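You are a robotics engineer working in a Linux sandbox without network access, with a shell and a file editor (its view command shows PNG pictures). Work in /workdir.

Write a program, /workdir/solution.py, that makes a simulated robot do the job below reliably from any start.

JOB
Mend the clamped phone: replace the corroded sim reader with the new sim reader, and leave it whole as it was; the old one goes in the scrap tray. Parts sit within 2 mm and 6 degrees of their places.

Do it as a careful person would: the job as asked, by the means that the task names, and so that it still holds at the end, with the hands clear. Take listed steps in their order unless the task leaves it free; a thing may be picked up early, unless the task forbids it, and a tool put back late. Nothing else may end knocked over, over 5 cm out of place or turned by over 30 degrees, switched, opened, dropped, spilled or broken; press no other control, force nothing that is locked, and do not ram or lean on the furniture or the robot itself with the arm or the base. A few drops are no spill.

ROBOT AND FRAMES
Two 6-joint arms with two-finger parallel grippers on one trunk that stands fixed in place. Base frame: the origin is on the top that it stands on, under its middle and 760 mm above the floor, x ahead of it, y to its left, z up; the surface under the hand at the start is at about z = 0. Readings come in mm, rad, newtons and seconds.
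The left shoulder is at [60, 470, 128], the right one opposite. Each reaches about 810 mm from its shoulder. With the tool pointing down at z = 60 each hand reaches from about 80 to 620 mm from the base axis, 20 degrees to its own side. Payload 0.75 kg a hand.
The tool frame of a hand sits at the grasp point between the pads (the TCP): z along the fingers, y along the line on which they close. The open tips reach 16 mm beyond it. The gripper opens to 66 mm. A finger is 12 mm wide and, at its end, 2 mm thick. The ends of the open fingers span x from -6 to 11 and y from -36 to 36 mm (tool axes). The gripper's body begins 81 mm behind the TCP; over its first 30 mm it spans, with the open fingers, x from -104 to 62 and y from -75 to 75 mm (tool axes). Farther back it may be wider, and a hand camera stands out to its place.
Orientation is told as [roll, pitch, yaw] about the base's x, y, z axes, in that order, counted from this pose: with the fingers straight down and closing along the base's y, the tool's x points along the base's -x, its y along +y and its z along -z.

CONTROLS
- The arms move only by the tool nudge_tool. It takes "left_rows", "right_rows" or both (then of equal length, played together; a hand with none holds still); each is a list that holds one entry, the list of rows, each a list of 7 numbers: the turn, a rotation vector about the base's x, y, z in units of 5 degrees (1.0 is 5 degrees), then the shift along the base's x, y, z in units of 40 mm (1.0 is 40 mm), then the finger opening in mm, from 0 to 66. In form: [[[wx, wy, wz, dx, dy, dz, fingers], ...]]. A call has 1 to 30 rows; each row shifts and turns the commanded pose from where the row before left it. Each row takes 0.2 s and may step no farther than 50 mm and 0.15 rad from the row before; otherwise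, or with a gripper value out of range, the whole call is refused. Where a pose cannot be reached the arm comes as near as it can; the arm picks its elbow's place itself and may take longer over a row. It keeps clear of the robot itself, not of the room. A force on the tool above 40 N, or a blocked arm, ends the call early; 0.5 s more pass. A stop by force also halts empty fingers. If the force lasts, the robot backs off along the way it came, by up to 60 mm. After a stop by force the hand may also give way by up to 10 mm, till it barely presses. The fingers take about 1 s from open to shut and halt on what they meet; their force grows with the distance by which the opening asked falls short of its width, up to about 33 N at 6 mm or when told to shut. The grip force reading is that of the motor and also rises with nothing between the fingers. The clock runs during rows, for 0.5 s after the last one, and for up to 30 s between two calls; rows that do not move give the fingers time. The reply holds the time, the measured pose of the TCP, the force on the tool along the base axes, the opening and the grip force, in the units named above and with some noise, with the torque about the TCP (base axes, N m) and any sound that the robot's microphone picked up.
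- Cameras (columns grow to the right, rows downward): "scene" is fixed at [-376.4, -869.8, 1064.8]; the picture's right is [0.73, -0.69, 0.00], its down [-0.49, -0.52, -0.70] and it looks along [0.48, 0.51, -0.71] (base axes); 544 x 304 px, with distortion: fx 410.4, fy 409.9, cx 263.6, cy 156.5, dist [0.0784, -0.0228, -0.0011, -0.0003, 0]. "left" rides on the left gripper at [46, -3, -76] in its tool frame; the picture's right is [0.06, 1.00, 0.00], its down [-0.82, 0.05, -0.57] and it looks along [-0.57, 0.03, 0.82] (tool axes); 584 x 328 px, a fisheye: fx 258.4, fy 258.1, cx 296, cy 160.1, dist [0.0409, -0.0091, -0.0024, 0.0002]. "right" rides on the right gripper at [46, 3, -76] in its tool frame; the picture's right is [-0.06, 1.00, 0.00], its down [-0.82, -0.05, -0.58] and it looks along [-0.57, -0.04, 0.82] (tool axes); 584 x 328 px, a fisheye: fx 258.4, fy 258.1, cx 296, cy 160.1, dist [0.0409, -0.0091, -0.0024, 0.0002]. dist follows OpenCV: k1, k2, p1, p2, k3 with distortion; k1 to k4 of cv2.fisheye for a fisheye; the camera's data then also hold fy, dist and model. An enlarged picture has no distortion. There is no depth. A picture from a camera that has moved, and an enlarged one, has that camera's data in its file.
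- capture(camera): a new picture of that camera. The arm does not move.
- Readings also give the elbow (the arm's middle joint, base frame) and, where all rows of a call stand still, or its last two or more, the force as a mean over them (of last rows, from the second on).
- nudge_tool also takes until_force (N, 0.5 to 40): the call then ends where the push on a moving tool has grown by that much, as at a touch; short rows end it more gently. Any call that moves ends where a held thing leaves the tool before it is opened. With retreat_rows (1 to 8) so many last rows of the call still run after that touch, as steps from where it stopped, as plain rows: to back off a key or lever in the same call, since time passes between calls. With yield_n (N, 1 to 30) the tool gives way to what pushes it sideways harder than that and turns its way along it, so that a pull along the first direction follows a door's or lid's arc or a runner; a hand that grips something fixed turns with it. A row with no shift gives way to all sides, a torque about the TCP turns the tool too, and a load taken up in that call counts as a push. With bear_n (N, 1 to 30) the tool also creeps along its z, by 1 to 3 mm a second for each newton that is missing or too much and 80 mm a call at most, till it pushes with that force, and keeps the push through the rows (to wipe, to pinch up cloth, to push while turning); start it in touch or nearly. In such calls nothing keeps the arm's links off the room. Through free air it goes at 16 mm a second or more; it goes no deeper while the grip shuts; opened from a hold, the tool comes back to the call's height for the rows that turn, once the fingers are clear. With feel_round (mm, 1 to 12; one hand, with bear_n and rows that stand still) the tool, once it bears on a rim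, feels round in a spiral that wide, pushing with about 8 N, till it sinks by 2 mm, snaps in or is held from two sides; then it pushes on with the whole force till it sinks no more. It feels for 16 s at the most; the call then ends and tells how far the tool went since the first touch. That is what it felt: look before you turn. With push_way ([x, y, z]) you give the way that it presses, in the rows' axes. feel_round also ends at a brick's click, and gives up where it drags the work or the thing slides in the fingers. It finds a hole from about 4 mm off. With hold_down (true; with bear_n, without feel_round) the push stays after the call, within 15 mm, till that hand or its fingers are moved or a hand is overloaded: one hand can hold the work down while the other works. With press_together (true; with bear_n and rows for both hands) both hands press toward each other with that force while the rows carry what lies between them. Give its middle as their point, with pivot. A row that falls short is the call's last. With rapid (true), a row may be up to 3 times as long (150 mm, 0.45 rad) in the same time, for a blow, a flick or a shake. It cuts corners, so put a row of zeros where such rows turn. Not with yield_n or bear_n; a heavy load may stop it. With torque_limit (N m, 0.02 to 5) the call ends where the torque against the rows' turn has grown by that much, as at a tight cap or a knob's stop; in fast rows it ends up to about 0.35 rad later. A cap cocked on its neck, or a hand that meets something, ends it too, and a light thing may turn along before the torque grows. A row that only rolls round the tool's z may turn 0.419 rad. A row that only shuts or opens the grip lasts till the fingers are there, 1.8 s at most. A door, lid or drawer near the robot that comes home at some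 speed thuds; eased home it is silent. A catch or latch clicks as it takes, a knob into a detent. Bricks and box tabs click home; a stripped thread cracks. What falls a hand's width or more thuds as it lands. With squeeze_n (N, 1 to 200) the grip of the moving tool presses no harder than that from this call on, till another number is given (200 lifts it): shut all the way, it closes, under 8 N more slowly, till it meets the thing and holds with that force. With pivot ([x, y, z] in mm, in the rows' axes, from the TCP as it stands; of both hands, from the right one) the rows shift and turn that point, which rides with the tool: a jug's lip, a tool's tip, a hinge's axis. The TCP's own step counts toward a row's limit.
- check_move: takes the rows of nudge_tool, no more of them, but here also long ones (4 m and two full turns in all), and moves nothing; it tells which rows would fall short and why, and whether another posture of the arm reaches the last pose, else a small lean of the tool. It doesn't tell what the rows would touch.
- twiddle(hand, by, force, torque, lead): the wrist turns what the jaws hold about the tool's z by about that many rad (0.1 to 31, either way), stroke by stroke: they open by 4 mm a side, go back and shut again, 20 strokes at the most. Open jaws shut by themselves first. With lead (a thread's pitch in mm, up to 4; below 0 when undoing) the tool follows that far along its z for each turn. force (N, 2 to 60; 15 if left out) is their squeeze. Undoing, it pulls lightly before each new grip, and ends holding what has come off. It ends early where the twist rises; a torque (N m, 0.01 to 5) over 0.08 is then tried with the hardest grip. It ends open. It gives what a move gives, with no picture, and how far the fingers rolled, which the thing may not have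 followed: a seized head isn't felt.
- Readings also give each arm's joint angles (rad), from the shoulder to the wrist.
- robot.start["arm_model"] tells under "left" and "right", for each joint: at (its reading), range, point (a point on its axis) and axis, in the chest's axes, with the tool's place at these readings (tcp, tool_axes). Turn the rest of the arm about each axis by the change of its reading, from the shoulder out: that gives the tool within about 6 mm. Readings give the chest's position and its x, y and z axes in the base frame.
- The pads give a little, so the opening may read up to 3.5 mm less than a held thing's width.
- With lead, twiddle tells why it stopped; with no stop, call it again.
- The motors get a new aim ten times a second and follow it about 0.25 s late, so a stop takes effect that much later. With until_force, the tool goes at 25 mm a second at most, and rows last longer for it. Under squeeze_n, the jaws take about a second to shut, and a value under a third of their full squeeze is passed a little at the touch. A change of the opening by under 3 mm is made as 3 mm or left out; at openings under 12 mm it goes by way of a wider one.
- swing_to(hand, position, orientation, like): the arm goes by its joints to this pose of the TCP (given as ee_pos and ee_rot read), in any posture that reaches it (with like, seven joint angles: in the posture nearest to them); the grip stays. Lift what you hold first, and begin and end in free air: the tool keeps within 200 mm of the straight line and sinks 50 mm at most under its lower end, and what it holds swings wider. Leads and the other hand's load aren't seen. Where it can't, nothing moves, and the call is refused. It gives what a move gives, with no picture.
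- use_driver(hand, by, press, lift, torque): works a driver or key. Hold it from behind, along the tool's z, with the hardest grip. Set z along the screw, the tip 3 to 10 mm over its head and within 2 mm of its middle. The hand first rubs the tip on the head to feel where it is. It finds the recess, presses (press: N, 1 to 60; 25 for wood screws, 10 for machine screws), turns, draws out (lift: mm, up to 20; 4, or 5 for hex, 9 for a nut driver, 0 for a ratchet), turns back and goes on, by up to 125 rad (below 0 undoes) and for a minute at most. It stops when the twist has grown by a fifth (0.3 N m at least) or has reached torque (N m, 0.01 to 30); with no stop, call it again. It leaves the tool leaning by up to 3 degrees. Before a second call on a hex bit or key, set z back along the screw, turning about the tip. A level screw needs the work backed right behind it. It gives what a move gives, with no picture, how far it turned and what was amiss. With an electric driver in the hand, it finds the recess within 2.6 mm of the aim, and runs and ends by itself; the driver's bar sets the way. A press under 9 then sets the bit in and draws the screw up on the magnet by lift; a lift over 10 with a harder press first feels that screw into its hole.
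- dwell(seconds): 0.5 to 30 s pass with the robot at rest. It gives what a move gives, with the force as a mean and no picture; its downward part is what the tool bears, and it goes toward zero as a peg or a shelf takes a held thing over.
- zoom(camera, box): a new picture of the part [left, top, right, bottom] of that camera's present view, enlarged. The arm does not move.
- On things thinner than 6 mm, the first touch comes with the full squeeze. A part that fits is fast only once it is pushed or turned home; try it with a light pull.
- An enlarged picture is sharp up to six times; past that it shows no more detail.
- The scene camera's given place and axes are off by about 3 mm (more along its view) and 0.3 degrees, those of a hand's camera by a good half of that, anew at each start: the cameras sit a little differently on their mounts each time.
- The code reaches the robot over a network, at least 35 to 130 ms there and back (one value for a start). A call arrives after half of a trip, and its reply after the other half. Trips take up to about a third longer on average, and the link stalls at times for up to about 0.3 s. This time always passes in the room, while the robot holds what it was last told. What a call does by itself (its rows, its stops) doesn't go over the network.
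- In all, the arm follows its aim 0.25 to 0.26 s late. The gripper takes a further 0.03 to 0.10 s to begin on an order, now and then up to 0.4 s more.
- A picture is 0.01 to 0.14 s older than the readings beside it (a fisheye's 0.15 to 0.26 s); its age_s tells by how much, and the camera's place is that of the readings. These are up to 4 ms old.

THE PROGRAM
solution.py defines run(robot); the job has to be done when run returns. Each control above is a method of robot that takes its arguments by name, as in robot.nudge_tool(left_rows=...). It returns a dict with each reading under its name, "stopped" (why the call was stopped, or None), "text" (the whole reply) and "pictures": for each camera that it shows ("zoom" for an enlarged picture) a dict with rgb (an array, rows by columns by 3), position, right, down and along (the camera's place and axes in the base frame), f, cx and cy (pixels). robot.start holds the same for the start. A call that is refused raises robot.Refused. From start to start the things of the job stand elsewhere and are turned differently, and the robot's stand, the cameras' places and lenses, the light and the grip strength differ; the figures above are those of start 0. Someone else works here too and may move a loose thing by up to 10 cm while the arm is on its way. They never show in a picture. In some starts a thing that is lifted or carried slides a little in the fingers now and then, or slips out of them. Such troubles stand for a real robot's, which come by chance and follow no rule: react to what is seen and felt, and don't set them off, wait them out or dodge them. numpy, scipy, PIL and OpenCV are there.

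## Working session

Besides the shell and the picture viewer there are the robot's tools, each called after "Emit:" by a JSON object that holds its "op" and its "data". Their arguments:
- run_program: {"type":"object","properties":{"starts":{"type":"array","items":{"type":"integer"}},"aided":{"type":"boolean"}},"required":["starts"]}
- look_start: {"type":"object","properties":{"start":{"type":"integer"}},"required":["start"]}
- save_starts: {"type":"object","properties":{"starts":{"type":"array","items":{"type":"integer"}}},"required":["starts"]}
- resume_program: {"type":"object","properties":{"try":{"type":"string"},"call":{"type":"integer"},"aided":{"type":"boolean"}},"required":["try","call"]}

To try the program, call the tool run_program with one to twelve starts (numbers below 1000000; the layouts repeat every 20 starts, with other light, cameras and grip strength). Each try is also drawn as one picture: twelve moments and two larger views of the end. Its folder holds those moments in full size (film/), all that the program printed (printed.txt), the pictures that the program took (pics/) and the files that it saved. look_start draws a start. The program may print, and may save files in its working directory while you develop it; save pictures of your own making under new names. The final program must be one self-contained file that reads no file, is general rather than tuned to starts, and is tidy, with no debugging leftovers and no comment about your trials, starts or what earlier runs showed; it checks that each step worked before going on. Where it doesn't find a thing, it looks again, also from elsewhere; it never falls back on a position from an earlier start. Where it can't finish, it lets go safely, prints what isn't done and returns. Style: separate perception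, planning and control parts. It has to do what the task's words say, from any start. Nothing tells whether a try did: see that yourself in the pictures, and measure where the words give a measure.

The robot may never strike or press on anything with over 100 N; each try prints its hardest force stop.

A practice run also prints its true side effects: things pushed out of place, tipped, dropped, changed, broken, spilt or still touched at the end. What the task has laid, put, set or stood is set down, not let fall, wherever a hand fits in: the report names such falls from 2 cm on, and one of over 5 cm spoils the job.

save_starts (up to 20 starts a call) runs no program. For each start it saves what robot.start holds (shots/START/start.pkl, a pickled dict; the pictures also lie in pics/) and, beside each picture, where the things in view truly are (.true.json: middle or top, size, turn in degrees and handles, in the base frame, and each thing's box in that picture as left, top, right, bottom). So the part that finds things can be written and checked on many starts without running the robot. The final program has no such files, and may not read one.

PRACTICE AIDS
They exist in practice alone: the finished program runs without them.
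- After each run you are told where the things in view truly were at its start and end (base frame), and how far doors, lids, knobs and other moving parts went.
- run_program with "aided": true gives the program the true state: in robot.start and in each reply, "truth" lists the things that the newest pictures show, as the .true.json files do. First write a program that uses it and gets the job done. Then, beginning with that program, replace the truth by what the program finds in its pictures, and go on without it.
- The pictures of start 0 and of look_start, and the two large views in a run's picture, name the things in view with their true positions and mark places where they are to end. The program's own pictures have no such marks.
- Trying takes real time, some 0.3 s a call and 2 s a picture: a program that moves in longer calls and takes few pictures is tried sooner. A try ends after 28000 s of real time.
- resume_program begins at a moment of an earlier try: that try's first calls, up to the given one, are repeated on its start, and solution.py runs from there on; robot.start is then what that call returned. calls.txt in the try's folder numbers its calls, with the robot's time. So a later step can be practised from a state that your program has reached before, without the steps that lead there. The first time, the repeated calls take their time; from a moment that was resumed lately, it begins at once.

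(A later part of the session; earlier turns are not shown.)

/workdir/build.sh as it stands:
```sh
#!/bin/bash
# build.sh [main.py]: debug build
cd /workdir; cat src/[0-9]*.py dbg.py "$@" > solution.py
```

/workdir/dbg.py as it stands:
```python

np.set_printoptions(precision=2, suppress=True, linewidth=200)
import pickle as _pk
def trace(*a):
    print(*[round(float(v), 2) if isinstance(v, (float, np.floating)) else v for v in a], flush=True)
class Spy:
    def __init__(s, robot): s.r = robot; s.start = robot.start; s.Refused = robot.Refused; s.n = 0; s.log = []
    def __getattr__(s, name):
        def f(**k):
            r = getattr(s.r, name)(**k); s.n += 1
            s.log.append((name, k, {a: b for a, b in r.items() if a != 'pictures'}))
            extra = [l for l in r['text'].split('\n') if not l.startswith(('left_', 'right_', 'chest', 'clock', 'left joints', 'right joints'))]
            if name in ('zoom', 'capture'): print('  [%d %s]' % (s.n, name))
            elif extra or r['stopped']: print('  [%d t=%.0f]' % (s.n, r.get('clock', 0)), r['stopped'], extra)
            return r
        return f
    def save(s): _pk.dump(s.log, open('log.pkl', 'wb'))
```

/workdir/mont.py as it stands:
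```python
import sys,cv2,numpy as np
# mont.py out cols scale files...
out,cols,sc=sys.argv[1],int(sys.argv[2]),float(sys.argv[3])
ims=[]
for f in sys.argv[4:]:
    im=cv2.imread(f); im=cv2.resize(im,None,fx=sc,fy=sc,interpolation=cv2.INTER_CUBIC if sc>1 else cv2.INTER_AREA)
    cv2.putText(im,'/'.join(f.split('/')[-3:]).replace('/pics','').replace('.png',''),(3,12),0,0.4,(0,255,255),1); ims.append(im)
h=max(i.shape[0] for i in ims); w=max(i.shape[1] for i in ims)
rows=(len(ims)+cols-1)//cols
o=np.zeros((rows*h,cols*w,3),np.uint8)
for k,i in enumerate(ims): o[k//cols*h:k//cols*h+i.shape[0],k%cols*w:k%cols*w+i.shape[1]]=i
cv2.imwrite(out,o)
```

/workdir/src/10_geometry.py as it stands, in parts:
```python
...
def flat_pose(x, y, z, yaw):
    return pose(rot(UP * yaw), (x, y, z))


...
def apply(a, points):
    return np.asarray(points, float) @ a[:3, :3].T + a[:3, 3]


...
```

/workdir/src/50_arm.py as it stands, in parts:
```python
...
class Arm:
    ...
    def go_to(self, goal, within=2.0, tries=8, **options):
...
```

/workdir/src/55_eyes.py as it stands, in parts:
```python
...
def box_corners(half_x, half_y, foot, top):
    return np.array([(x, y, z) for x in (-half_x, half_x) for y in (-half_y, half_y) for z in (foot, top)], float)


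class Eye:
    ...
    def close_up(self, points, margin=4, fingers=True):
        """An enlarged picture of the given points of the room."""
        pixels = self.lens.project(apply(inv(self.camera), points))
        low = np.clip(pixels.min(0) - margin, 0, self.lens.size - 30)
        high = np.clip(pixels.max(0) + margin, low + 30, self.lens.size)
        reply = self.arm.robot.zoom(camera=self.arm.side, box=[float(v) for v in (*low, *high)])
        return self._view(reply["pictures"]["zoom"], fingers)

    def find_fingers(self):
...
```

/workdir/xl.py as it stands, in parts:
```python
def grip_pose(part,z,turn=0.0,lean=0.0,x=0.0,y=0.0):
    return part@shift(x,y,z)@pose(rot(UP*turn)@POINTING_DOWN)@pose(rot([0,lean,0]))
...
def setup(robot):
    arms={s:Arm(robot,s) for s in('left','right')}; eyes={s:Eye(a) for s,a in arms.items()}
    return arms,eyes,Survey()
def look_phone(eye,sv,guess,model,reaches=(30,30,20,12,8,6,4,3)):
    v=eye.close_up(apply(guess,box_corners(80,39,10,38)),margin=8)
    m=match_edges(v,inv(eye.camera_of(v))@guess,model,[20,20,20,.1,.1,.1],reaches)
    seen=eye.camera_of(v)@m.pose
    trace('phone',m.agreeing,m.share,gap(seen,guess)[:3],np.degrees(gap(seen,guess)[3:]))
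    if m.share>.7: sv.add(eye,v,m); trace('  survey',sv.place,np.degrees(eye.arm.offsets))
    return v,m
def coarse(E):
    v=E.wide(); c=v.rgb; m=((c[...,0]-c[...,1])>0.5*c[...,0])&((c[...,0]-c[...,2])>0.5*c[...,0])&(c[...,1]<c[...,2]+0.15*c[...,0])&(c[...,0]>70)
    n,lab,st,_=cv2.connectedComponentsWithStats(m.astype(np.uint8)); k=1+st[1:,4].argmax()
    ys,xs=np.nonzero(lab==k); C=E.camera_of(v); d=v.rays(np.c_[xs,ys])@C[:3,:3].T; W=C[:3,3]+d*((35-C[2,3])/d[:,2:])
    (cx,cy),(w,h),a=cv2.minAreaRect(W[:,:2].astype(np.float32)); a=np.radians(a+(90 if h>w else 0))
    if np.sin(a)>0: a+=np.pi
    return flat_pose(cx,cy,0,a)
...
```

```bash
cd /workdir && cat xl.py exp.py dev.py
```

```text
def grip_pose(part,z,turn=0.0,lean=0.0,x=0.0,y=0.0):
    return part@shift(x,y,z)@pose(rot(UP*turn)@POINTING_DOWN)@pose(rot([0,lean,0]))
def truth(r,keys=('cover','batt','sim','clamp')):
    for t in r.get('truth',[]):
        if any(k in t['name'] for k in keys): print('   TRUTH',t['name'],t.get('centre'),t.get('size'),t.get('yaw'),t.get('tilt'),t.get('foot_top_z'))
def setup(robot):
    arms={s:Arm(robot,s) for s in('left','right')}; eyes={s:Eye(a) for s,a in arms.items()}
    return arms,eyes,Survey()
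def look_phone(eye,sv,guess,model,reaches=(30,30,20,12,8,6,4,3)):
    v=eye.close_up(apply(guess,box_corners(80,39,10,38)),margin=8)
    m=match_edges(v,inv(eye.camera_of(v))@guess,model,[20,20,20,.1,.1,.1],reaches)
    seen=eye.camera_of(v)@m.pose
    trace('phone',m.agreeing,m.share,gap(seen,guess)[:3],np.degrees(gap(seen,guess)[3:]))
    if m.share>.7: sv.add(eye,v,m); trace('  survey',sv.place,np.degrees(eye.arm.offsets))
    return v,m
def coarse(E):
    v=E.wide(); c=v.rgb; m=((c[...,0]-c[...,1])>0.5*c[...,0])&((c[...,0]-c[...,2])>0.5*c[...,0])&(c[...,1]<c[...,2]+0.15*c[...,0])&(c[...,0]>70)
    n,lab,st,_=cv2.connectedComponentsWithStats(m.astype(np.uint8)); k=1+st[1:,4].argmax()
    ys,xs=np.nonzero(lab==k); C=E.camera_of(v); d=v.rays(np.c_[xs,ys])@C[:3,:3].T; W=C[:3,3]+d*((35-C[2,3])/d[:,2:])
    (cx,cy),(w,h),a=cv2.minAreaRect(W[:,:2].astype(np.float32)); a=np.radians(a+(90 if h>w else 0))
    if np.sin(a)>0: a+=np.pi
    return flat_pose(cx,cy,0,a)
def pull(R,n=8):
    z0=R.tip[2,3]
    for i in range(n):
        R.send(shift(0,0,4)@R.command,still=2); trace('pull',R.tip[:3,3],R.read('contact_force'),R.read('gripper_width'),R.reading['left_contact_force'])
        if R.tip[2,3]>z0+14: break
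def fine_step(A,goal,gain,bands,lock,still,rows=1):
    joints=A.joints; miss=gap(goal,A.tip)
    weights=np.array([1,1,1,30,30,100.0]); slope=A.chain.jacobian(joints)*weights[:,None]; cost=np.full(6,10.0)**2
    turn=np.linalg.solve(slope.T@slope+np.diag(cost),slope.T@(miss*weights))
    cost[1]=1e12; without=np.linalg.solve(slope.T@slope+np.diag(cost),slope.T@(miss*weights))
    if np.linalg.norm(miss*weights-slope@without)<lock: turn=without
    turn=turn*gain
    want=np.clip(turn/1.5e-3,-1,1)
    extra=bands*(DEAD_BAND*np.sign(turn)-A.slack)*np.abs(want)
    A.send(A.chain.forward(A.chain.inverse(A.command,joints)+turn+extra),still=still,row_mm=30/rows if rows==1 else 0.8)
def run(robot):
    robot=Spy(robot); R=Arm(robot,'right'); L=Arm(robot,'left'); PH=flat_pose(330,0,0,-np.pi/2); rng=np.random.default_rng(0)
    L.go_to(grip_pose(PH,170,x=-230),within=30)
    V={'A':None,'B':(.7,np.zeros(6),0,0),'C':(.7,np.array([.6,1,.6,0,0,0]),.6,0),'D':(.5,np.array([.5,1,.5,0,0,0]),.8,0),'E':(.7,np.array([.6,1,.6,0,0,0]),.6,2),'F':(1,np.zeros(6),1,0)}
    res={k:[] for k in V}
    for rep in range(6):
      for k,v in V.items():
        G=grip_pose(PH,70,x=rng.uniform(-20,20),y=rng.uniform(-20,20))
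        R.step_to(shift(0,0,30)@G); R.step_to(shift(0,0,8)@G); M=[]
        for i in range(10):
            if v is None: R.step_to(G)
            else: fine_step(R,G,*v)
            M.append(gap(G,R.tip))
        res[k].append(M)
    for k,M in res.items():
        M=np.array(M); lat=np.hypot(M[...,0],M[...,1]); print(k,'lat',np.sqrt((lat**2).mean(0)),'\n  z',np.sqrt((M[...,2]**2).mean(0)),'tilt',np.degrees(np.linalg.norm(M[...,3:],axis=-1)).mean().round(2),'hit',((lat<.5)&(abs(M[...,2])<.7))[:,2:].mean().round(2))
    robot.save()
import glob,json,pickle,os
for _f in sorted(glob.glob('/workdir/src/[0-9]*.py')): exec(compile(open(_f).read(),_f,'exec'))
np.set_printoptions(precision=2,suppress=True,linewidth=200)
def load(f):
    p=json.load(open(f.replace('.png','.json'))); p['rgb']=cv2.imread(f)[:,:,::-1].copy(); v=View(p); v.name=f; return v
def draw(v,T,model,sc=1.0,im=None):
    if im is None:
        im=v.rgb[:,:,::-1].astype(np.uint8).copy(); cs,_=cv2.findContours(v.blind,cv2.RETR_LIST,cv2.CHAIN_APPROX_SIMPLE); cv2.drawContours(im,cs,-1,(255,255,0),1)
        im=cv2.resize(im,None,fx=sc,fy=sc,interpolation=cv2.INTER_CUBIC)
    e=model(inv(T)[:3,3],True); f,n,ok,iv=find_edges(v,T,e,3); u=v.project(apply(T,e.points)); g=ok&(np.abs(((f-u)*n).sum(1))<1.5)
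    for p,a,b,c in zip(u,g,ok,iv):
        if c: cv2.circle(im,tuple(int(k*16) for k in (p+.5)*sc-.5),20,(0,255,0) if a else (0,255,255) if b else (255,0,255),-1,cv2.LINE_AA,4)
    return im
def tile(ims,cols,out='pics/a.png',sc=1):
    h=max(i.shape[0] for i in ims);w=max(i.shape[1] for i in ims)
    ims=[cv2.copyMakeBorder(i,0,h-i.shape[0],0,w-i.shape[1],0) for i in ims]
    ims=list(ims)+[np.zeros_like(ims[0])]*(-len(ims)%cols)
    o=np.vstack([np.hstack(ims[i:i+cols]) for i in range(0,len(ims),cols)])
    cv2.imwrite(out,o if sc==1 else cv2.resize(o,None,fx=sc,fy=sc,interpolation=cv2.INTER_AREA))
def on_plane_(v,C,uv,z):
    d=v.rays(uv)@C[:3,:3].T; return C[:3,3]+d*((z-C[2,3])/d[...,2])[...,None]
def bundle(vs,Ts,models,D,keys,reaches=(8,5,3,3),spread=np.array([20,20,20,.1,.1,.1])):
    """models[i](eye,fine,D) must give the same samples for nearby D (visibility from frozen D0)"""
    nk=len(keys); sc=np.array([1,1,1,.01,.01,.01])
    if callable(models): models=[models]*len(vs)
    for reach in reaches:
        obs=[]
        for v,T,m in zip(vs,Ts,models):
            eye=inv(T)[:3,3]; e=m(eye,reach<=4,D); f,n,ok,_=find_edges(v,T,e,reach)
            dP=[]
            for k in keys:
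                for st in (1e-5,-1e-5,1e-8):
                    e2=m(eye,reach<=4,{**D,k:D[k]+st})
                    if len(e2)==len(e): break
                dP.append((e2.points-e.points)/st)
            obs.append((e.points[ok],np.array(dP)[:,ok],f[ok],n[ok]))
        def fn(x): return np.concatenate([((f-v.project(apply(T@from_step(x[nk+6*i:][:6]*sc),P+np.tensordot(x[:nk],dP,1))))*n).sum(1) for i,(v,T,(P,dP,f,n)) in enumerate(zip(vs,Ts,obs))])
        x=np.zeros(nk+6*len(vs)); cnt=np.cumsum([0]+[len(o[0]) for o in obs]); pr=np.r_[np.full(nk,1e-3),np.tile(.25*(sc/spread)**2,len(vs))]
        for it in range(6):
            r=fn(x); J=np.zeros((len(r),len(x)))
            for k in range(nk): e=np.zeros(len(x)); e[k]=1e-3; J[:,k]=(fn(x+e)-r)/1e-3
            for k in range(6):
                e=np.zeros(len(x)); e[nk+k::6]=1e-3; d=(fn(x+e)-r)/1e-3
                for i in range(len(vs)): J[cnt[i]:cnt[i+1],nk+6*i+k]=d[cnt[i]:cnt[i+1]]
            w=1/(1+(r/max(reach/4,.6))**2); H=J.T@(J*w[:,None])+np.diag(pr); x=x-np.linalg.solve(H,J.T@(w*r)+pr*x)
        for k,d in zip(keys,x): D[k]=float(D[k]+d)
        Ts=[T@from_step(x[nk+6*i:][:6]*sc) for i,T in enumerate(Ts)]
    sd=np.sqrt(np.diag(np.linalg.inv(H)))*0.4
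    print(', '.join('%s=%.2f(%.2f)'%(k,D[k],s) for k,s in zip(keys,sd)),'med res %.3f'%np.median(np.abs(r)))
    return Ts
def scatter(x,y,title='',w=420,h=320,c=None,lines=False):
    im=np.full((h,w,3),255,np.uint8); x=np.asarray(x,float); y=np.asarray(y,float)
    x0,x1,y0,y1=x.min(),x.max()+1e-9,y.min(),y.max()+1e-9
    U=lambda a,b:(int(30+(a-x0)/(x1-x0)*(w-40)),int(h-20-(b-y0)/(y1-y0)*(h-40)))
    cv2.line(im,U(x0,0),U(x1,0),(200,200,200)); cv2.line(im,U(0,y0),U(0,y1),(200,200,200))
    for i,(a,b) in enumerate(zip(x,y)):
        cv2.circle(im,U(a,b),2,(200,0,0) if c is None or not c[i] else (0,0,220),-1)
        if lines and i: cv2.line(im,U(x[i-1],y[i-1]),U(a,b),(150,150,150))
    cv2.putText(im,'%s x[%.2f,%.2f] y[%.2f,%.2f]'%(title,x0,x1,y0,y1),(2,12),0,.4,(0,0,0)); return im
```

```bash
cd /workdir && ls runs/011_start0/pics | head -100 | tr '\n' ' '; echo; ls runs/012_start0/pics | grep png | tr '\n' ' '; echo; ls runs/008_start0/pics | grep png | tr '\n' ' '; python3 mont.py pics/a.png 3 1 runs/008_start0/pics/079*.png runs/008_start0/pics/084*.png runs/011_start0/pics/105*.png runs/011_start0/pics/110*.png runs/012_start0/pics/152*.png runs/012_start0/pics/162*.png
```

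```text
000_left.json 000_left.png 000_right.json 000_right.png 000_scene.json 000_scene.png 004_zoom.json 004_zoom.png 005_right.json 005_right.png 006_zoom.json 006_zoom.png 009_zoom.json 009_zoom.png 014_zoom.json 014_zoom.png 015_left.json 015_left.png 016_zoom.json 016_zoom.png 018_zoom.json 018_zoom.png 027_zoom.json 027_zoom.png 046_right.json 046_right.png 062_zoom.json 062_zoom.png 073_zoom.json 073_zoom.png 084_zoom.json 084_zoom.png 104_zoom.json 104_zoom.png 105_zoom.json 105_zoom.png 108_zoom.json 108_zoom.png 109_zoom.json 109_zoom.png 111_zoom.json 111_zoom.png 112_zoom.json 112_zoom.png 123_zoom.json 123_zoom.png 124_zoom.json 124_zoom.png 134_zoom.json 134_zoom.png 135_zoom.json 135_zoom.png 145_zoom.json 145_zoom.png 146_zoom.json 146_zoom.png 156_zoom.json 156_zoom.png 157_zoom.json 157_zoom.png 
112_right.png 113_zoom.png 117_zoom.png 118_zoom.png 120_zoom.png 121_zoom.png 125_zoom.png 126_zoom.png 131_zoom.png 132_zoom.png 135_zoom.png 137_zoom.png 140_zoom.png 148_zoom.png 151_zoom.png 152_zoom.png 154_zoom.png 155_zoom.png 159_zoom.png 160_zoom.png 163_zoom.png 164_zoom.png 168_zoom.png 169_zoom.png 173_zoom.png 174_zoom.png 
000_left.png 000_right.png 000_scene.png 003_zoom.png 004_right.png 005_zoom.png 008_zoom.png 018_zoom.png 031_zoom.png 033_zoom.png 048_right.png 058_right.png 062_right.png 070_right.png 078_zoom.png 081_zoom.png 084_zoom.png 087_zoom.png 090_zoom.png [ WARN:0@0.008] global loadsave.cpp:275 findDecoder imread_('runs/008_start0/pics/079*.png'): can't open/read file: check file path/integrity
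Traceback (most recent call last):
  File "/workdir/mont.py", line 6, in <module>
    im=cv2.imread(f); im=cv2.resize(im,None,fx=sc,fy=sc,interpolation=cv2.INTER_CUBIC if sc>1 else cv2.INTER_AREA)
                         ~~~~~~~~~~^^^^^^^^^^^^^^^^^^^^^^^^^^^^^^^^^^^^^^^^^^^^^^^^^^^^^^^^^^^^^^^^^^^^^^^^^^^^^^^
cv2.error: OpenCV(4.12.0) /io/opencv/modules/imgproc/src/resize.cpp:4208: error: (-215:Assertion failed) !ssize.empty() in function 'resize'
```

```bash
cd /workdir && python3 mont.py pics/a.png 3 1 runs/008_start0/pics/081*.png runs/011_start0/pics/062*.png runs/011_start0/pics/104*.png runs/011_start0/pics/109*.png runs/012_start0/pics/151*.png runs/012_start0/pics/164*.png
```

```text
(no output)
```

View /workdir/pics/a.png

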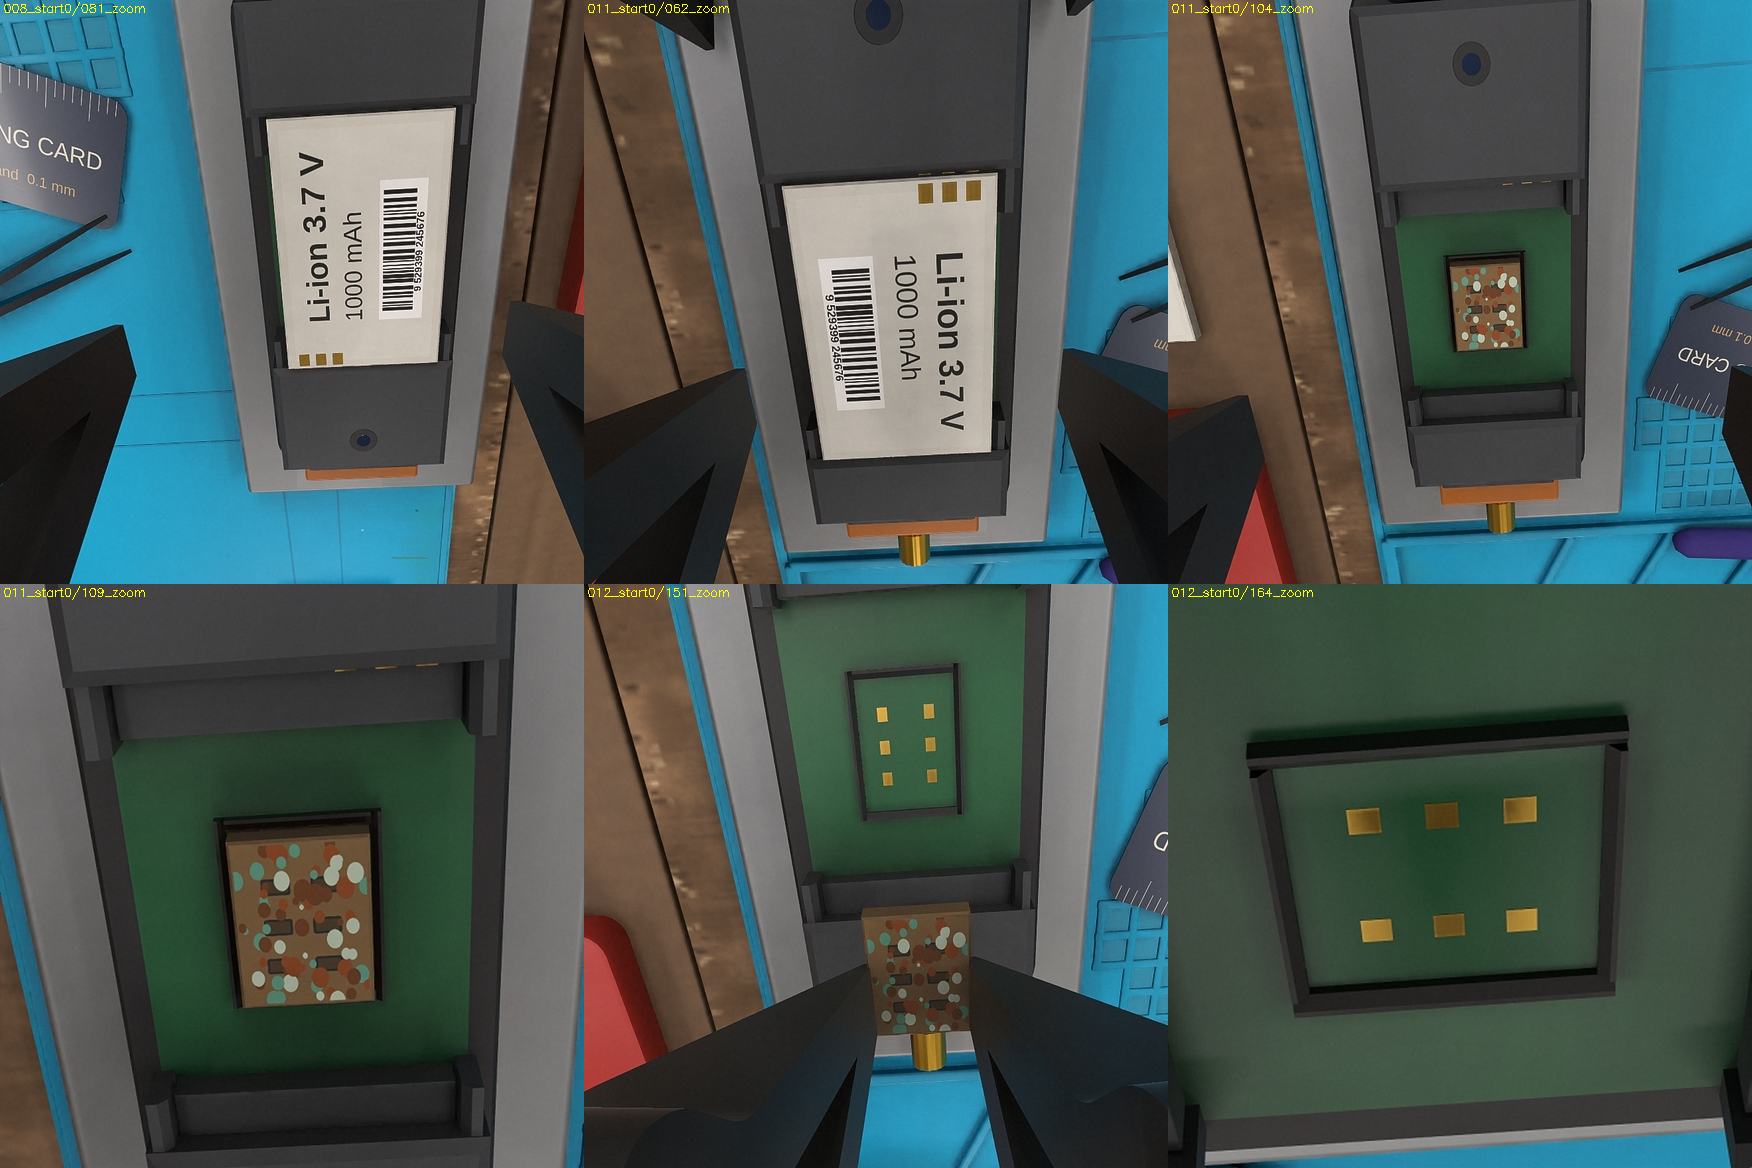

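```bash
cd /workdir && python3 mont.py pics/a.png 3 1.1 shots/0/pics/*scene.png shots/0/pics/*left.png shots/0/pics/*right.png shots/5/pics/*scene.png shots/5/pics/*left.png shots/5/pics/*right.png shots/7/pics/*scene.png shots/7/pics/*left.png shots/7/pics/*right.png; cat shots/0/pics/*scene.true.json | head -c 3500
```

```text
{"time_s": 0.0, "things": [{"name": "clamped keypad phone", "centre": [293.0, 10.0, 19.0], "size": [156.0, 74.0, 33.0], "yaw": -90.0, "tilt": 0, "foot_top_z": [3.0, 36.0], "box": [209, 139, 251, 165]}, {"name": "new sim reader", "centre": [295.0, 170.0, 18.0], "size": [20.0, 16.0, 5.0], "yaw": -90.0, "tilt": 0, "foot_top_z": [16.0, 21.0]}, {"name": "battery cover", "centre": [293.0, 10.0, 32.0], "size": [112.0, 48.0, 13.0], "yaw": -90.0, "tilt": 0, "foot_top_z": [25.0, 38.0], "box": [216, 134, 244, 156]}, {"name": "scrap tray", "top": [278.0, -187.0, 17.0], "size": [70.0, 50.0], "yaw": -97.0}, {"name": "scrap tray", "centre": [278.0, -187.0, 21.0], "size": [80.0, 60.0, 16.0], "yaw": -97.0, "tilt": 0, "foot_top_z": [13.0, 29.0], "box": [251, 166, 268, 189]}, {"name": "opening card", "centre": [380.0, -34.0, 4.0], "size": [84.0, 30.0, 1.0], "yaw": -20.0, "tilt": 0, "foot_top_z": [4.0, 5.0], "box": [243, 142, 256, 151]}, {"name": "glue remover", "centre": [454.0, -174.0, 28.0], "size": [130.0, 41.0, 28.0], "yaw": 9.0, "tilt": 4, "foot_top_z": [12.0, 44.0], "box": [286, 137, 310, 163]}, {"name": "toothbrush", "centre": [446.0, -91.0, 12.0], "size": [197.0, 11.0, 12.0], "yaw": -4.0, "tilt": 0, "foot_top_z": [6.0, 19.0]}, {"name": "precision screwdriver", "centre": [440.0, -108.0, 12.0], "size": [120.0, 16.0, 16.0], "yaw": -3.0, "tilt": 0, "foot_top_z": [4.0, 20.0]}, {"name": "right mouse button", "centre": [380.0, -263.0, 37.0], "moves": "slides", "axis":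 [0.0, 0.0, -1.0], "now": -0.0, "shut_open": [0.0, 1.0]}, {"name": "scroll wheel", "centre": [379.0, -276.0, 41.0], "moves": "turns", "axis": [-0.06, 1.0, 0.0], "pivot": [379.0, -276.0, 41.0], "now": 0.0, "shut_open": [0.0, 360.0]}, {"name": "computer mouse", "centre": [355.0, -277.0, 32.0], "size": [98.0, 53.0, 34.0], "yaw": 4.0, "tilt": 0, "foot_top_z": [15.0, 49.0], "box": [286, 170, 311, 191]}, {"name": "left mouse button", "centre": [382.0, -289.0, 37.0], "moves": "slides", "axis": [0.0, 0.0, -1.0], "now": -0.0, "shut_open": [0.0, 1.0], "box": [302, 171, 310, 181]}, {"name": "slim screwdriver", "centre": [486.0, -129.0, 4.0], "size": [135.0, 7.0, 7.0], "yaw": 0.0, "tilt": 0, "foot_top_z": [0.0, 7.0]}, {"name": "spare part pad", "centre": [295.0, 170.0, 10.0], "size": [56.0, 46.0, 13.0], "yaw": -90.0, "tilt": 0, "foot_top_z": [3.0, 16.0], "box": [195, 122, 213, 135]}, {"name": "tweezer leg", "centre": [413.0, 24.0, 7.0], "moves": "turns", "axis": [-0.09, 0.14, 0.99], "pivot": [451.0, 36.0, 9.0], "now": -0.0, "shut_open": [0.0, 5.0]}]}
```

View /workdir/pics/a.png

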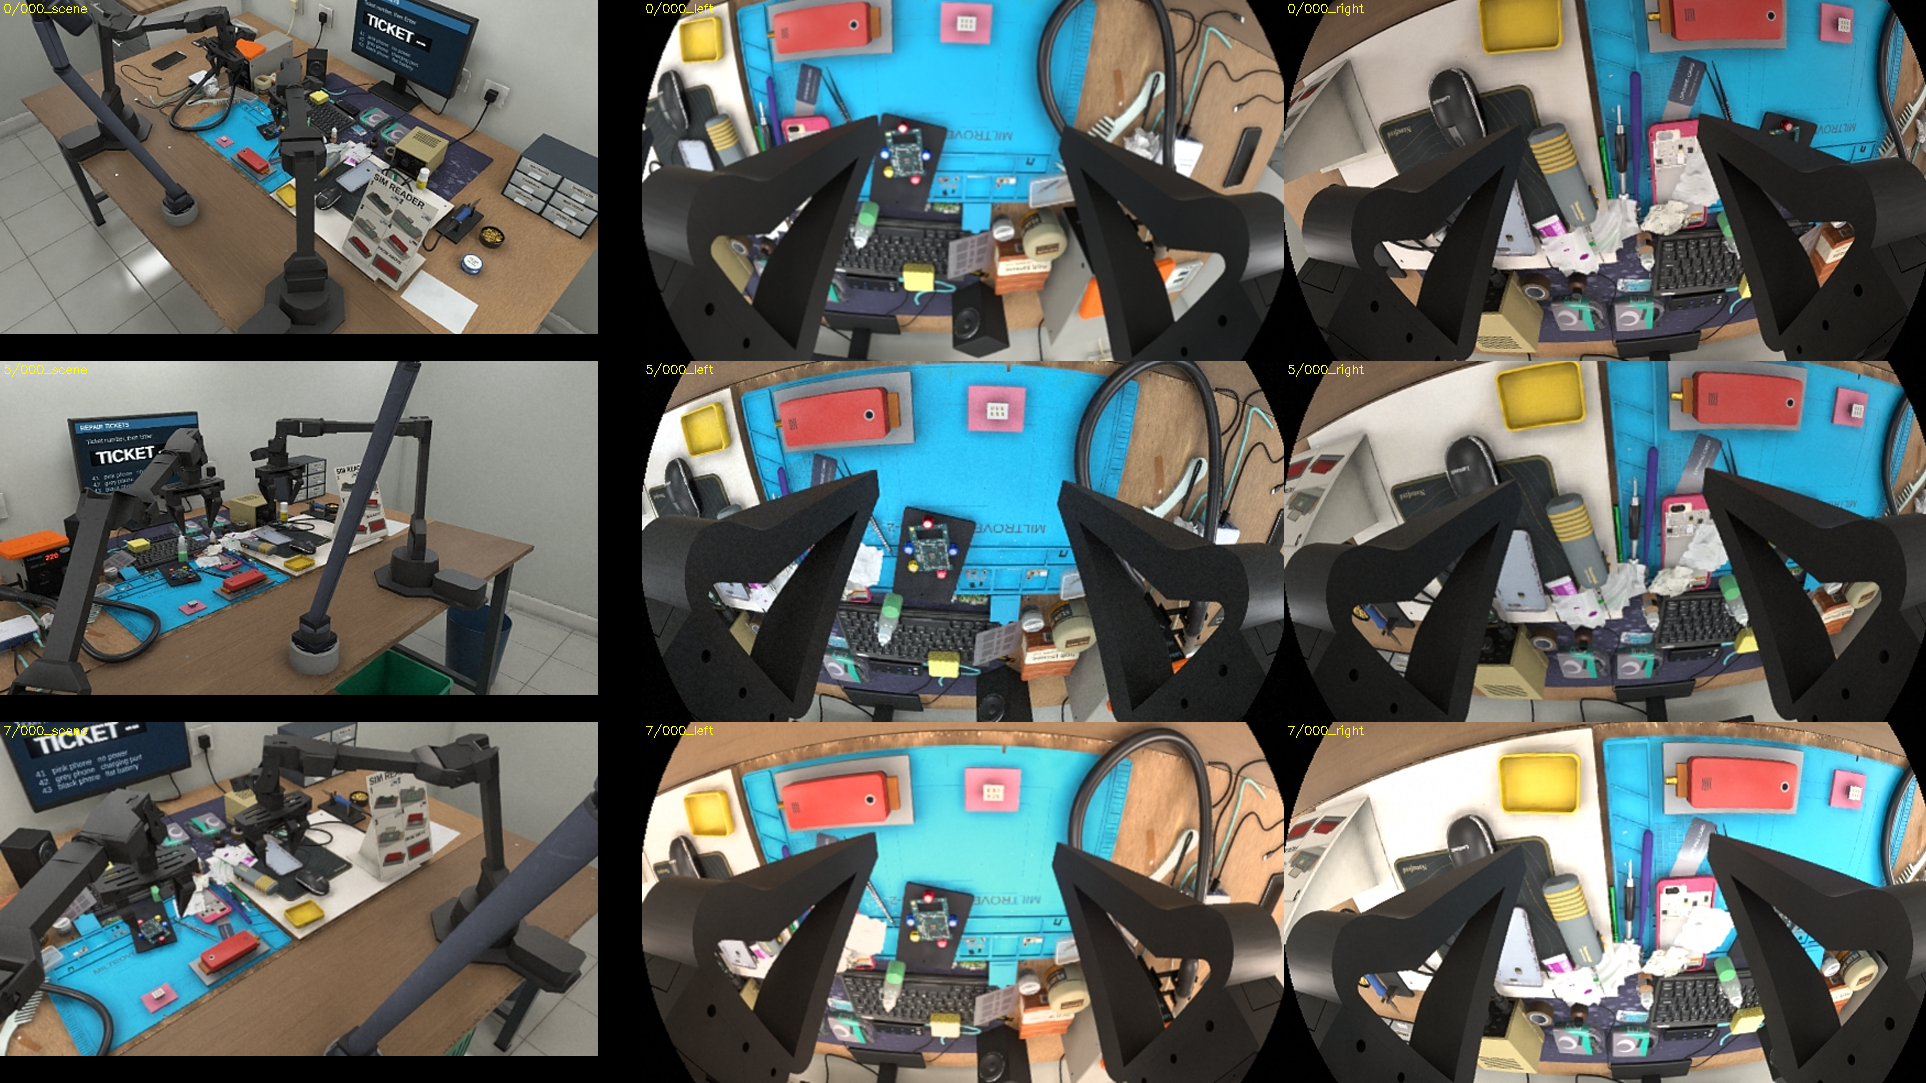

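```bash
cd /workdir && cat > exp.py <<'EOF'
def run(robot):
    robot=Spy(robot); arms,eyes,sv=setup(robot); L,R=arms['left'],arms['right']; EL,ER=eyes['left'],eyes['right']
    T={t['name']:t for t in robot.start['truth'] if 'centre' in t}
    tray=T['scrap tray']; TR=flat_pose(*tray['centre'][:2],0,np.radians(tray['yaw']))
    ph=T['clamped keypad phone']; PH=flat_pose(*ph['centre'][:2],0,-np.pi/2); PAD=flat_pose(ph['centre'][0]+2,ph['centre'][1]+160,0,-np.pi/2)
    for E in (EL,ER): E.find_fingers()
    L.go_to(grip_pose(PH,150,x=-100),within=10); look_phone(EL,sv,coarse(EL),closed_phone_edges)
    L.go_to(grip_pose(PH,110,x=-30),within=10); look_phone(EL,sv,sv.phone,closed_phone_edges)
    for z,x,turn,lean in((140,0,0,0),(80,10,0,0),(50,0,0,0),(35,0,0,0),(60,0,1.3,0),(60,0,0,-.4),(70,0,2.6,0)):
        L.go_to(grip_pose(PAD,z,x=x,turn=turn,lean=lean),within=4)
        EL.close_up(apply(PAD,box_corners(32,27,3,21))); EL.close_up(apply(PAD,box_corners(14,12,12,21)))
    L.go_to(grip_pose(PH,170,x=-230),within=30)
    R.go_to(grip_pose(PH,150,x=60),within=10); look_phone(ER,sv,coarse(ER),closed_phone_edges)
    R.go_to(grip_pose(PH,100,x=10),within=10); look_phone(ER,sv,sv.phone,closed_phone_edges)
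    for z,x,turn in((150,20,0),(90,10,0),(60,0,0),(90,0,1.3)):
        R.go_to(grip_pose(TR,z,x=x,turn=turn),within=4)
        ER.close_up(apply(TR,box_corners(46,36,13,29)))
    robot.save()
EOF
./build.sh xl.py exp.py
```

```text
(no output)
```

Emit:
{"op": "run_program", "data": {"starts": [7], "aided": true}}

```text
start 7: the program ran to its end; ended at 46 s after 52 calls; force stops 0; side effects: none; picture: runs/017_start7/film.png
truly, at the start (base frame, mm): clamped keypad phone middle [343.0, 10.0, 19.0], turned -90.0 degrees; new sim reader middle [345.0, 170.0, 18.0], turned -90.0 degrees; battery cover middle [343.0, 10.0, 32.0], turned -90.0 degrees; scrap tray top [335.0, -188.0, 17.0], turned -98.0 degrees; spare part pad middle [345.0, 170.0, 10.0], turned -90.0 degrees; scrap tray middle [335.0, -188.0, 21.0], turned -98.0 degrees; opening card middle [430.0, -34.0, 4.0], turned -20.0 degrees; right mouse button middle [430.0, -263.0, 37.0], slid to -0.0 (shut 0.0, open 1.0); magnet pin middle [472.0, 97.0, 16.0], turned -86.0 degrees; computer mouse middle [405.0, -277.0, 32.0], turned 4.0 degrees; silicone work mat middle [450.0, 100.0, 4.0], turned -90.0 degrees; glue remover middle [504.0, -174.0, 28.0], turned 9.0 degrees; toothbrush middle [496.0, -91.0, 12.0], turned -4.0 degrees; precision screwdriver middle [490.0, -108.0, 12.0], turned -3.0 degrees; magnet pin middle [511.0, 125.0, 16.0], turned -86.0 degrees; tweezer leg middle [463.0, 24.0, 7.0], turned to -0.0 degrees (shut 0.0, open 5.0)
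truly, at the end (base frame, mm): clamped keypad phone middle [343.0, 10.0, 19.0], turned -90.0 degrees; new sim reader middle [345.0, 170.0, 18.0], turned -90.0 degrees; battery cover middle [343.0, 10.0, 32.0], turned -90.0 degrees; scrap tray top [335.0, -188.0, 17.0], turned -98.0 degrees; scrap tray middle [335.0, -188.0, 21.0], turned -98.0 degrees; computer mouse middle [405.0, -277.0, 32.0], turned 4.0 degrees; right mouse button middle [430.0, -263.0, 37.0], slid to -0.0 (shut 0.0, open 1.0); scroll wheel middle [429.0, -276.0, 41.0], turned to 0.0 degrees (shut 0.0, open 360.0); left mouse button middle [432.0, -289.0, 37.0], slid to -0.0 (shut 0.0, open 1.0); glue remover middle [504.0, -174.0, 28.0], turned 9.0 degrees; spare part pad middle [345.0, 170.0, 10.0], turned -90.0 degrees; precision screwdriver middle [490.0, -108.0, 12.0], turned -3.0 degrees; toothbrush middle [496.0, -91.0, 12.0], turned -4.0 degrees; opening card middle [430.0, -34.0, 4.0], turned -20.0 degrees; hot air hose middle [402.0, 360.0, 27.0]; mouse pad middle [498.0, -304.0, 14.0], turned -89.0 degrees
truly, parts that move: right mouse button slides from 0 (shut) to 1 (open) mm: -0 at the start, -0 to -0 on the way, -0 at the end; tweezer leg turns from 0 (shut) to 5 (open) degrees: -0 at the start, -0 to -0 on the way, -0 at the end; left mouse button slides from 0 (shut) to 1 (open) mm: -0 at the start, -0 to -0 on the way, -0 at the end; scroll wheel turns from 0 (shut) to 360 (open) degrees: 0 at the start, 0 to 0 on the way, 0 at the end
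  [1 zoom]
fingers left [-0.49  0.05  1.73  0.   -0.   -0.  ] 0.97
  [2 zoom]
fingers right [-0.5   2.98 -2.76  0.    0.   -0.  ] 0.87
  [4 capture]
  [5 zoom]
phone 288 1.0 [ 0.03 -3.02 -0.36] [0.64 1.68 0.  ]
  survey [354.63  10.38  -1.51] [-0.    0.11 -0.02 -0.93 -1.62  0.02]
  [9 zoom]
phone 302 1.0 [-3.93  0.19 -0.64] [-0.14 -0.01  0.03]
  survey [348.3   11.95  -1.57] [-0.   -0.22  0.43 -0.98 -1.7  -3.19]
  [12 zoom]
  [13 zoom]
  [15 zoom]
  [16 zoom]
  [18 zoom]
  [19 zoom]
  [21 zoom]
  [22 zoom]
  [24 zoom]
  [25 zoom]
  [30 zoom]
  [31 zoom]
  [35 zoom]
  [36 zoom]
  [39 capture]
  [40 zoom]
phone 70 0.24 [ 6.51 -0.18 -0.  ] [14.28  6.07  1.53]
  [42 zoom]
phone 208 0.99 [-3.49  5.7  -2.6 ] [ 0.54 -0.98  1.23]
  survey [345.47  10.31  -1.57] [-0.73 -0.25 -0.08  0.55  1.29  0.82]
  [45 zoom]
  [48 zoom]
  [50 zoom]
  [52 zoom]
```

```bash
cd /workdir && P=runs/017_start7/pics; python3 mont.py pics/a.png 4 0.8 $P/012*.png $P/015*.png $P/016*.png $P/019*.png $P/021*.png $P/025*.png $P/030*.png $P/035*.png $P/040*.png $P/045*.png $P/048*.png $P/052*.png
```

```text
[ WARN:0@0.008] global loadsave.cpp:275 findDecoder imread_('runs/017_start7/pics/012*.png'): can't open/read file: check file path/integrity
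Traceback (most recent call last):
  File "/workdir/mont.py", line 6, in <module>
    im=cv2.imread(f); im=cv2.resize(im,None,fx=sc,fy=sc,interpolation=cv2.INTER_CUBIC if sc>1 else cv2.INTER_AREA)
                         ~~~~~~~~~~^^^^^^^^^^^^^^^^^^^^^^^^^^^^^^^^^^^^^^^^^^^^^^^^^^^^^^^^^^^^^^^^^^^^^^^^^^^^^^^
cv2.error: OpenCV(4.12.0) /io/opencv/modules/imgproc/src/resize.cpp:4208: error: (-215:Assertion failed) !ssize.empty() in function 'resize'
```

View /workdir/pics/a.png

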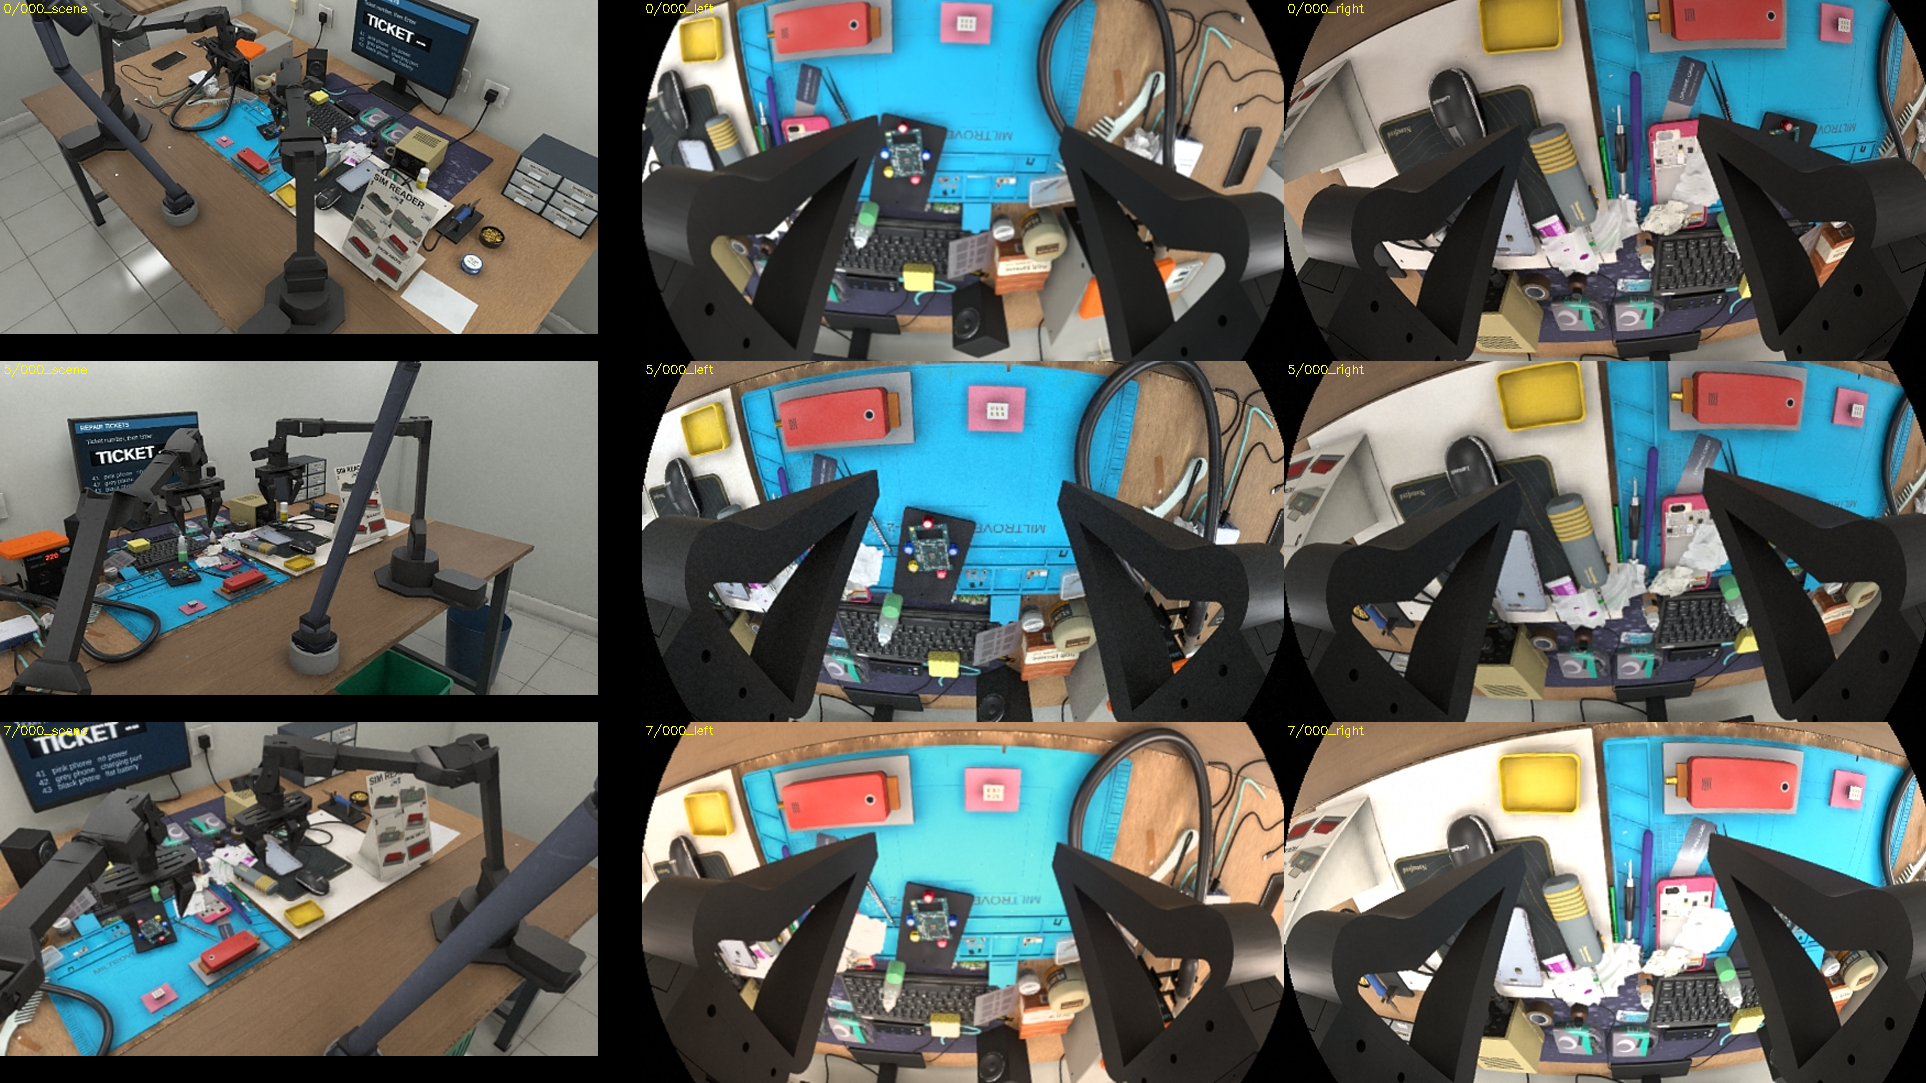

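```bash
cd /workdir && P=runs/017_start7/pics; ls $P | grep png | tr '\n' ' '; cat runs/017_start7/calls.txt | head -20
```

```text
000_left.png 000_right.png 000_scene.png 001_zoom.png 002_zoom.png 004_left.png 005_zoom.png 010_zoom.png 013_zoom.png 014_zoom.png 016_zoom.png 017_zoom.png 020_zoom.png 021_zoom.png 023_zoom.png 024_zoom.png 026_zoom.png 028_zoom.png 034_zoom.png 035_zoom.png 040_zoom.png 041_zoom.png 045_right.png 046_zoom.png 048_zoom.png 052_zoom.png 055_zoom.png 057_zoom.png 060_zoom.png 1 0.3 s zoom
2 0.4 s zoom
3 3.4 s nudge_tool
4 3.5 s capture
5 3.7 s zoom
6 4.9 s nudge_tool
7 5.8 s nudge_tool
8 6.6 s nudge_tool
9 6.7 s zoom
10 8.4 s nudge_tool
11 9.2 s nudge_tool
12 9.3 s zoom
13 9.4 s zoom
14 10.6 s nudge_tool
15 10.7 s zoom
16 10.8 s zoom
17 11.9 s nudge_tool
18 12.0 s zoom
19 12.1 s zoom
20 12.9 s nudge_tool
```

```bash
cd /workdir && P=runs/017_start7/pics; python3 mont.py pics/b.png 4 0.8 $P/013*.png $P/016*.png $P/017*.png $P/021*.png $P/023*.png $P/028*.png $P/034*.png $P/040*.png $P/046*.png $P/052*.png $P/055*.png $P/060*.png
```

```text
(no output)
```

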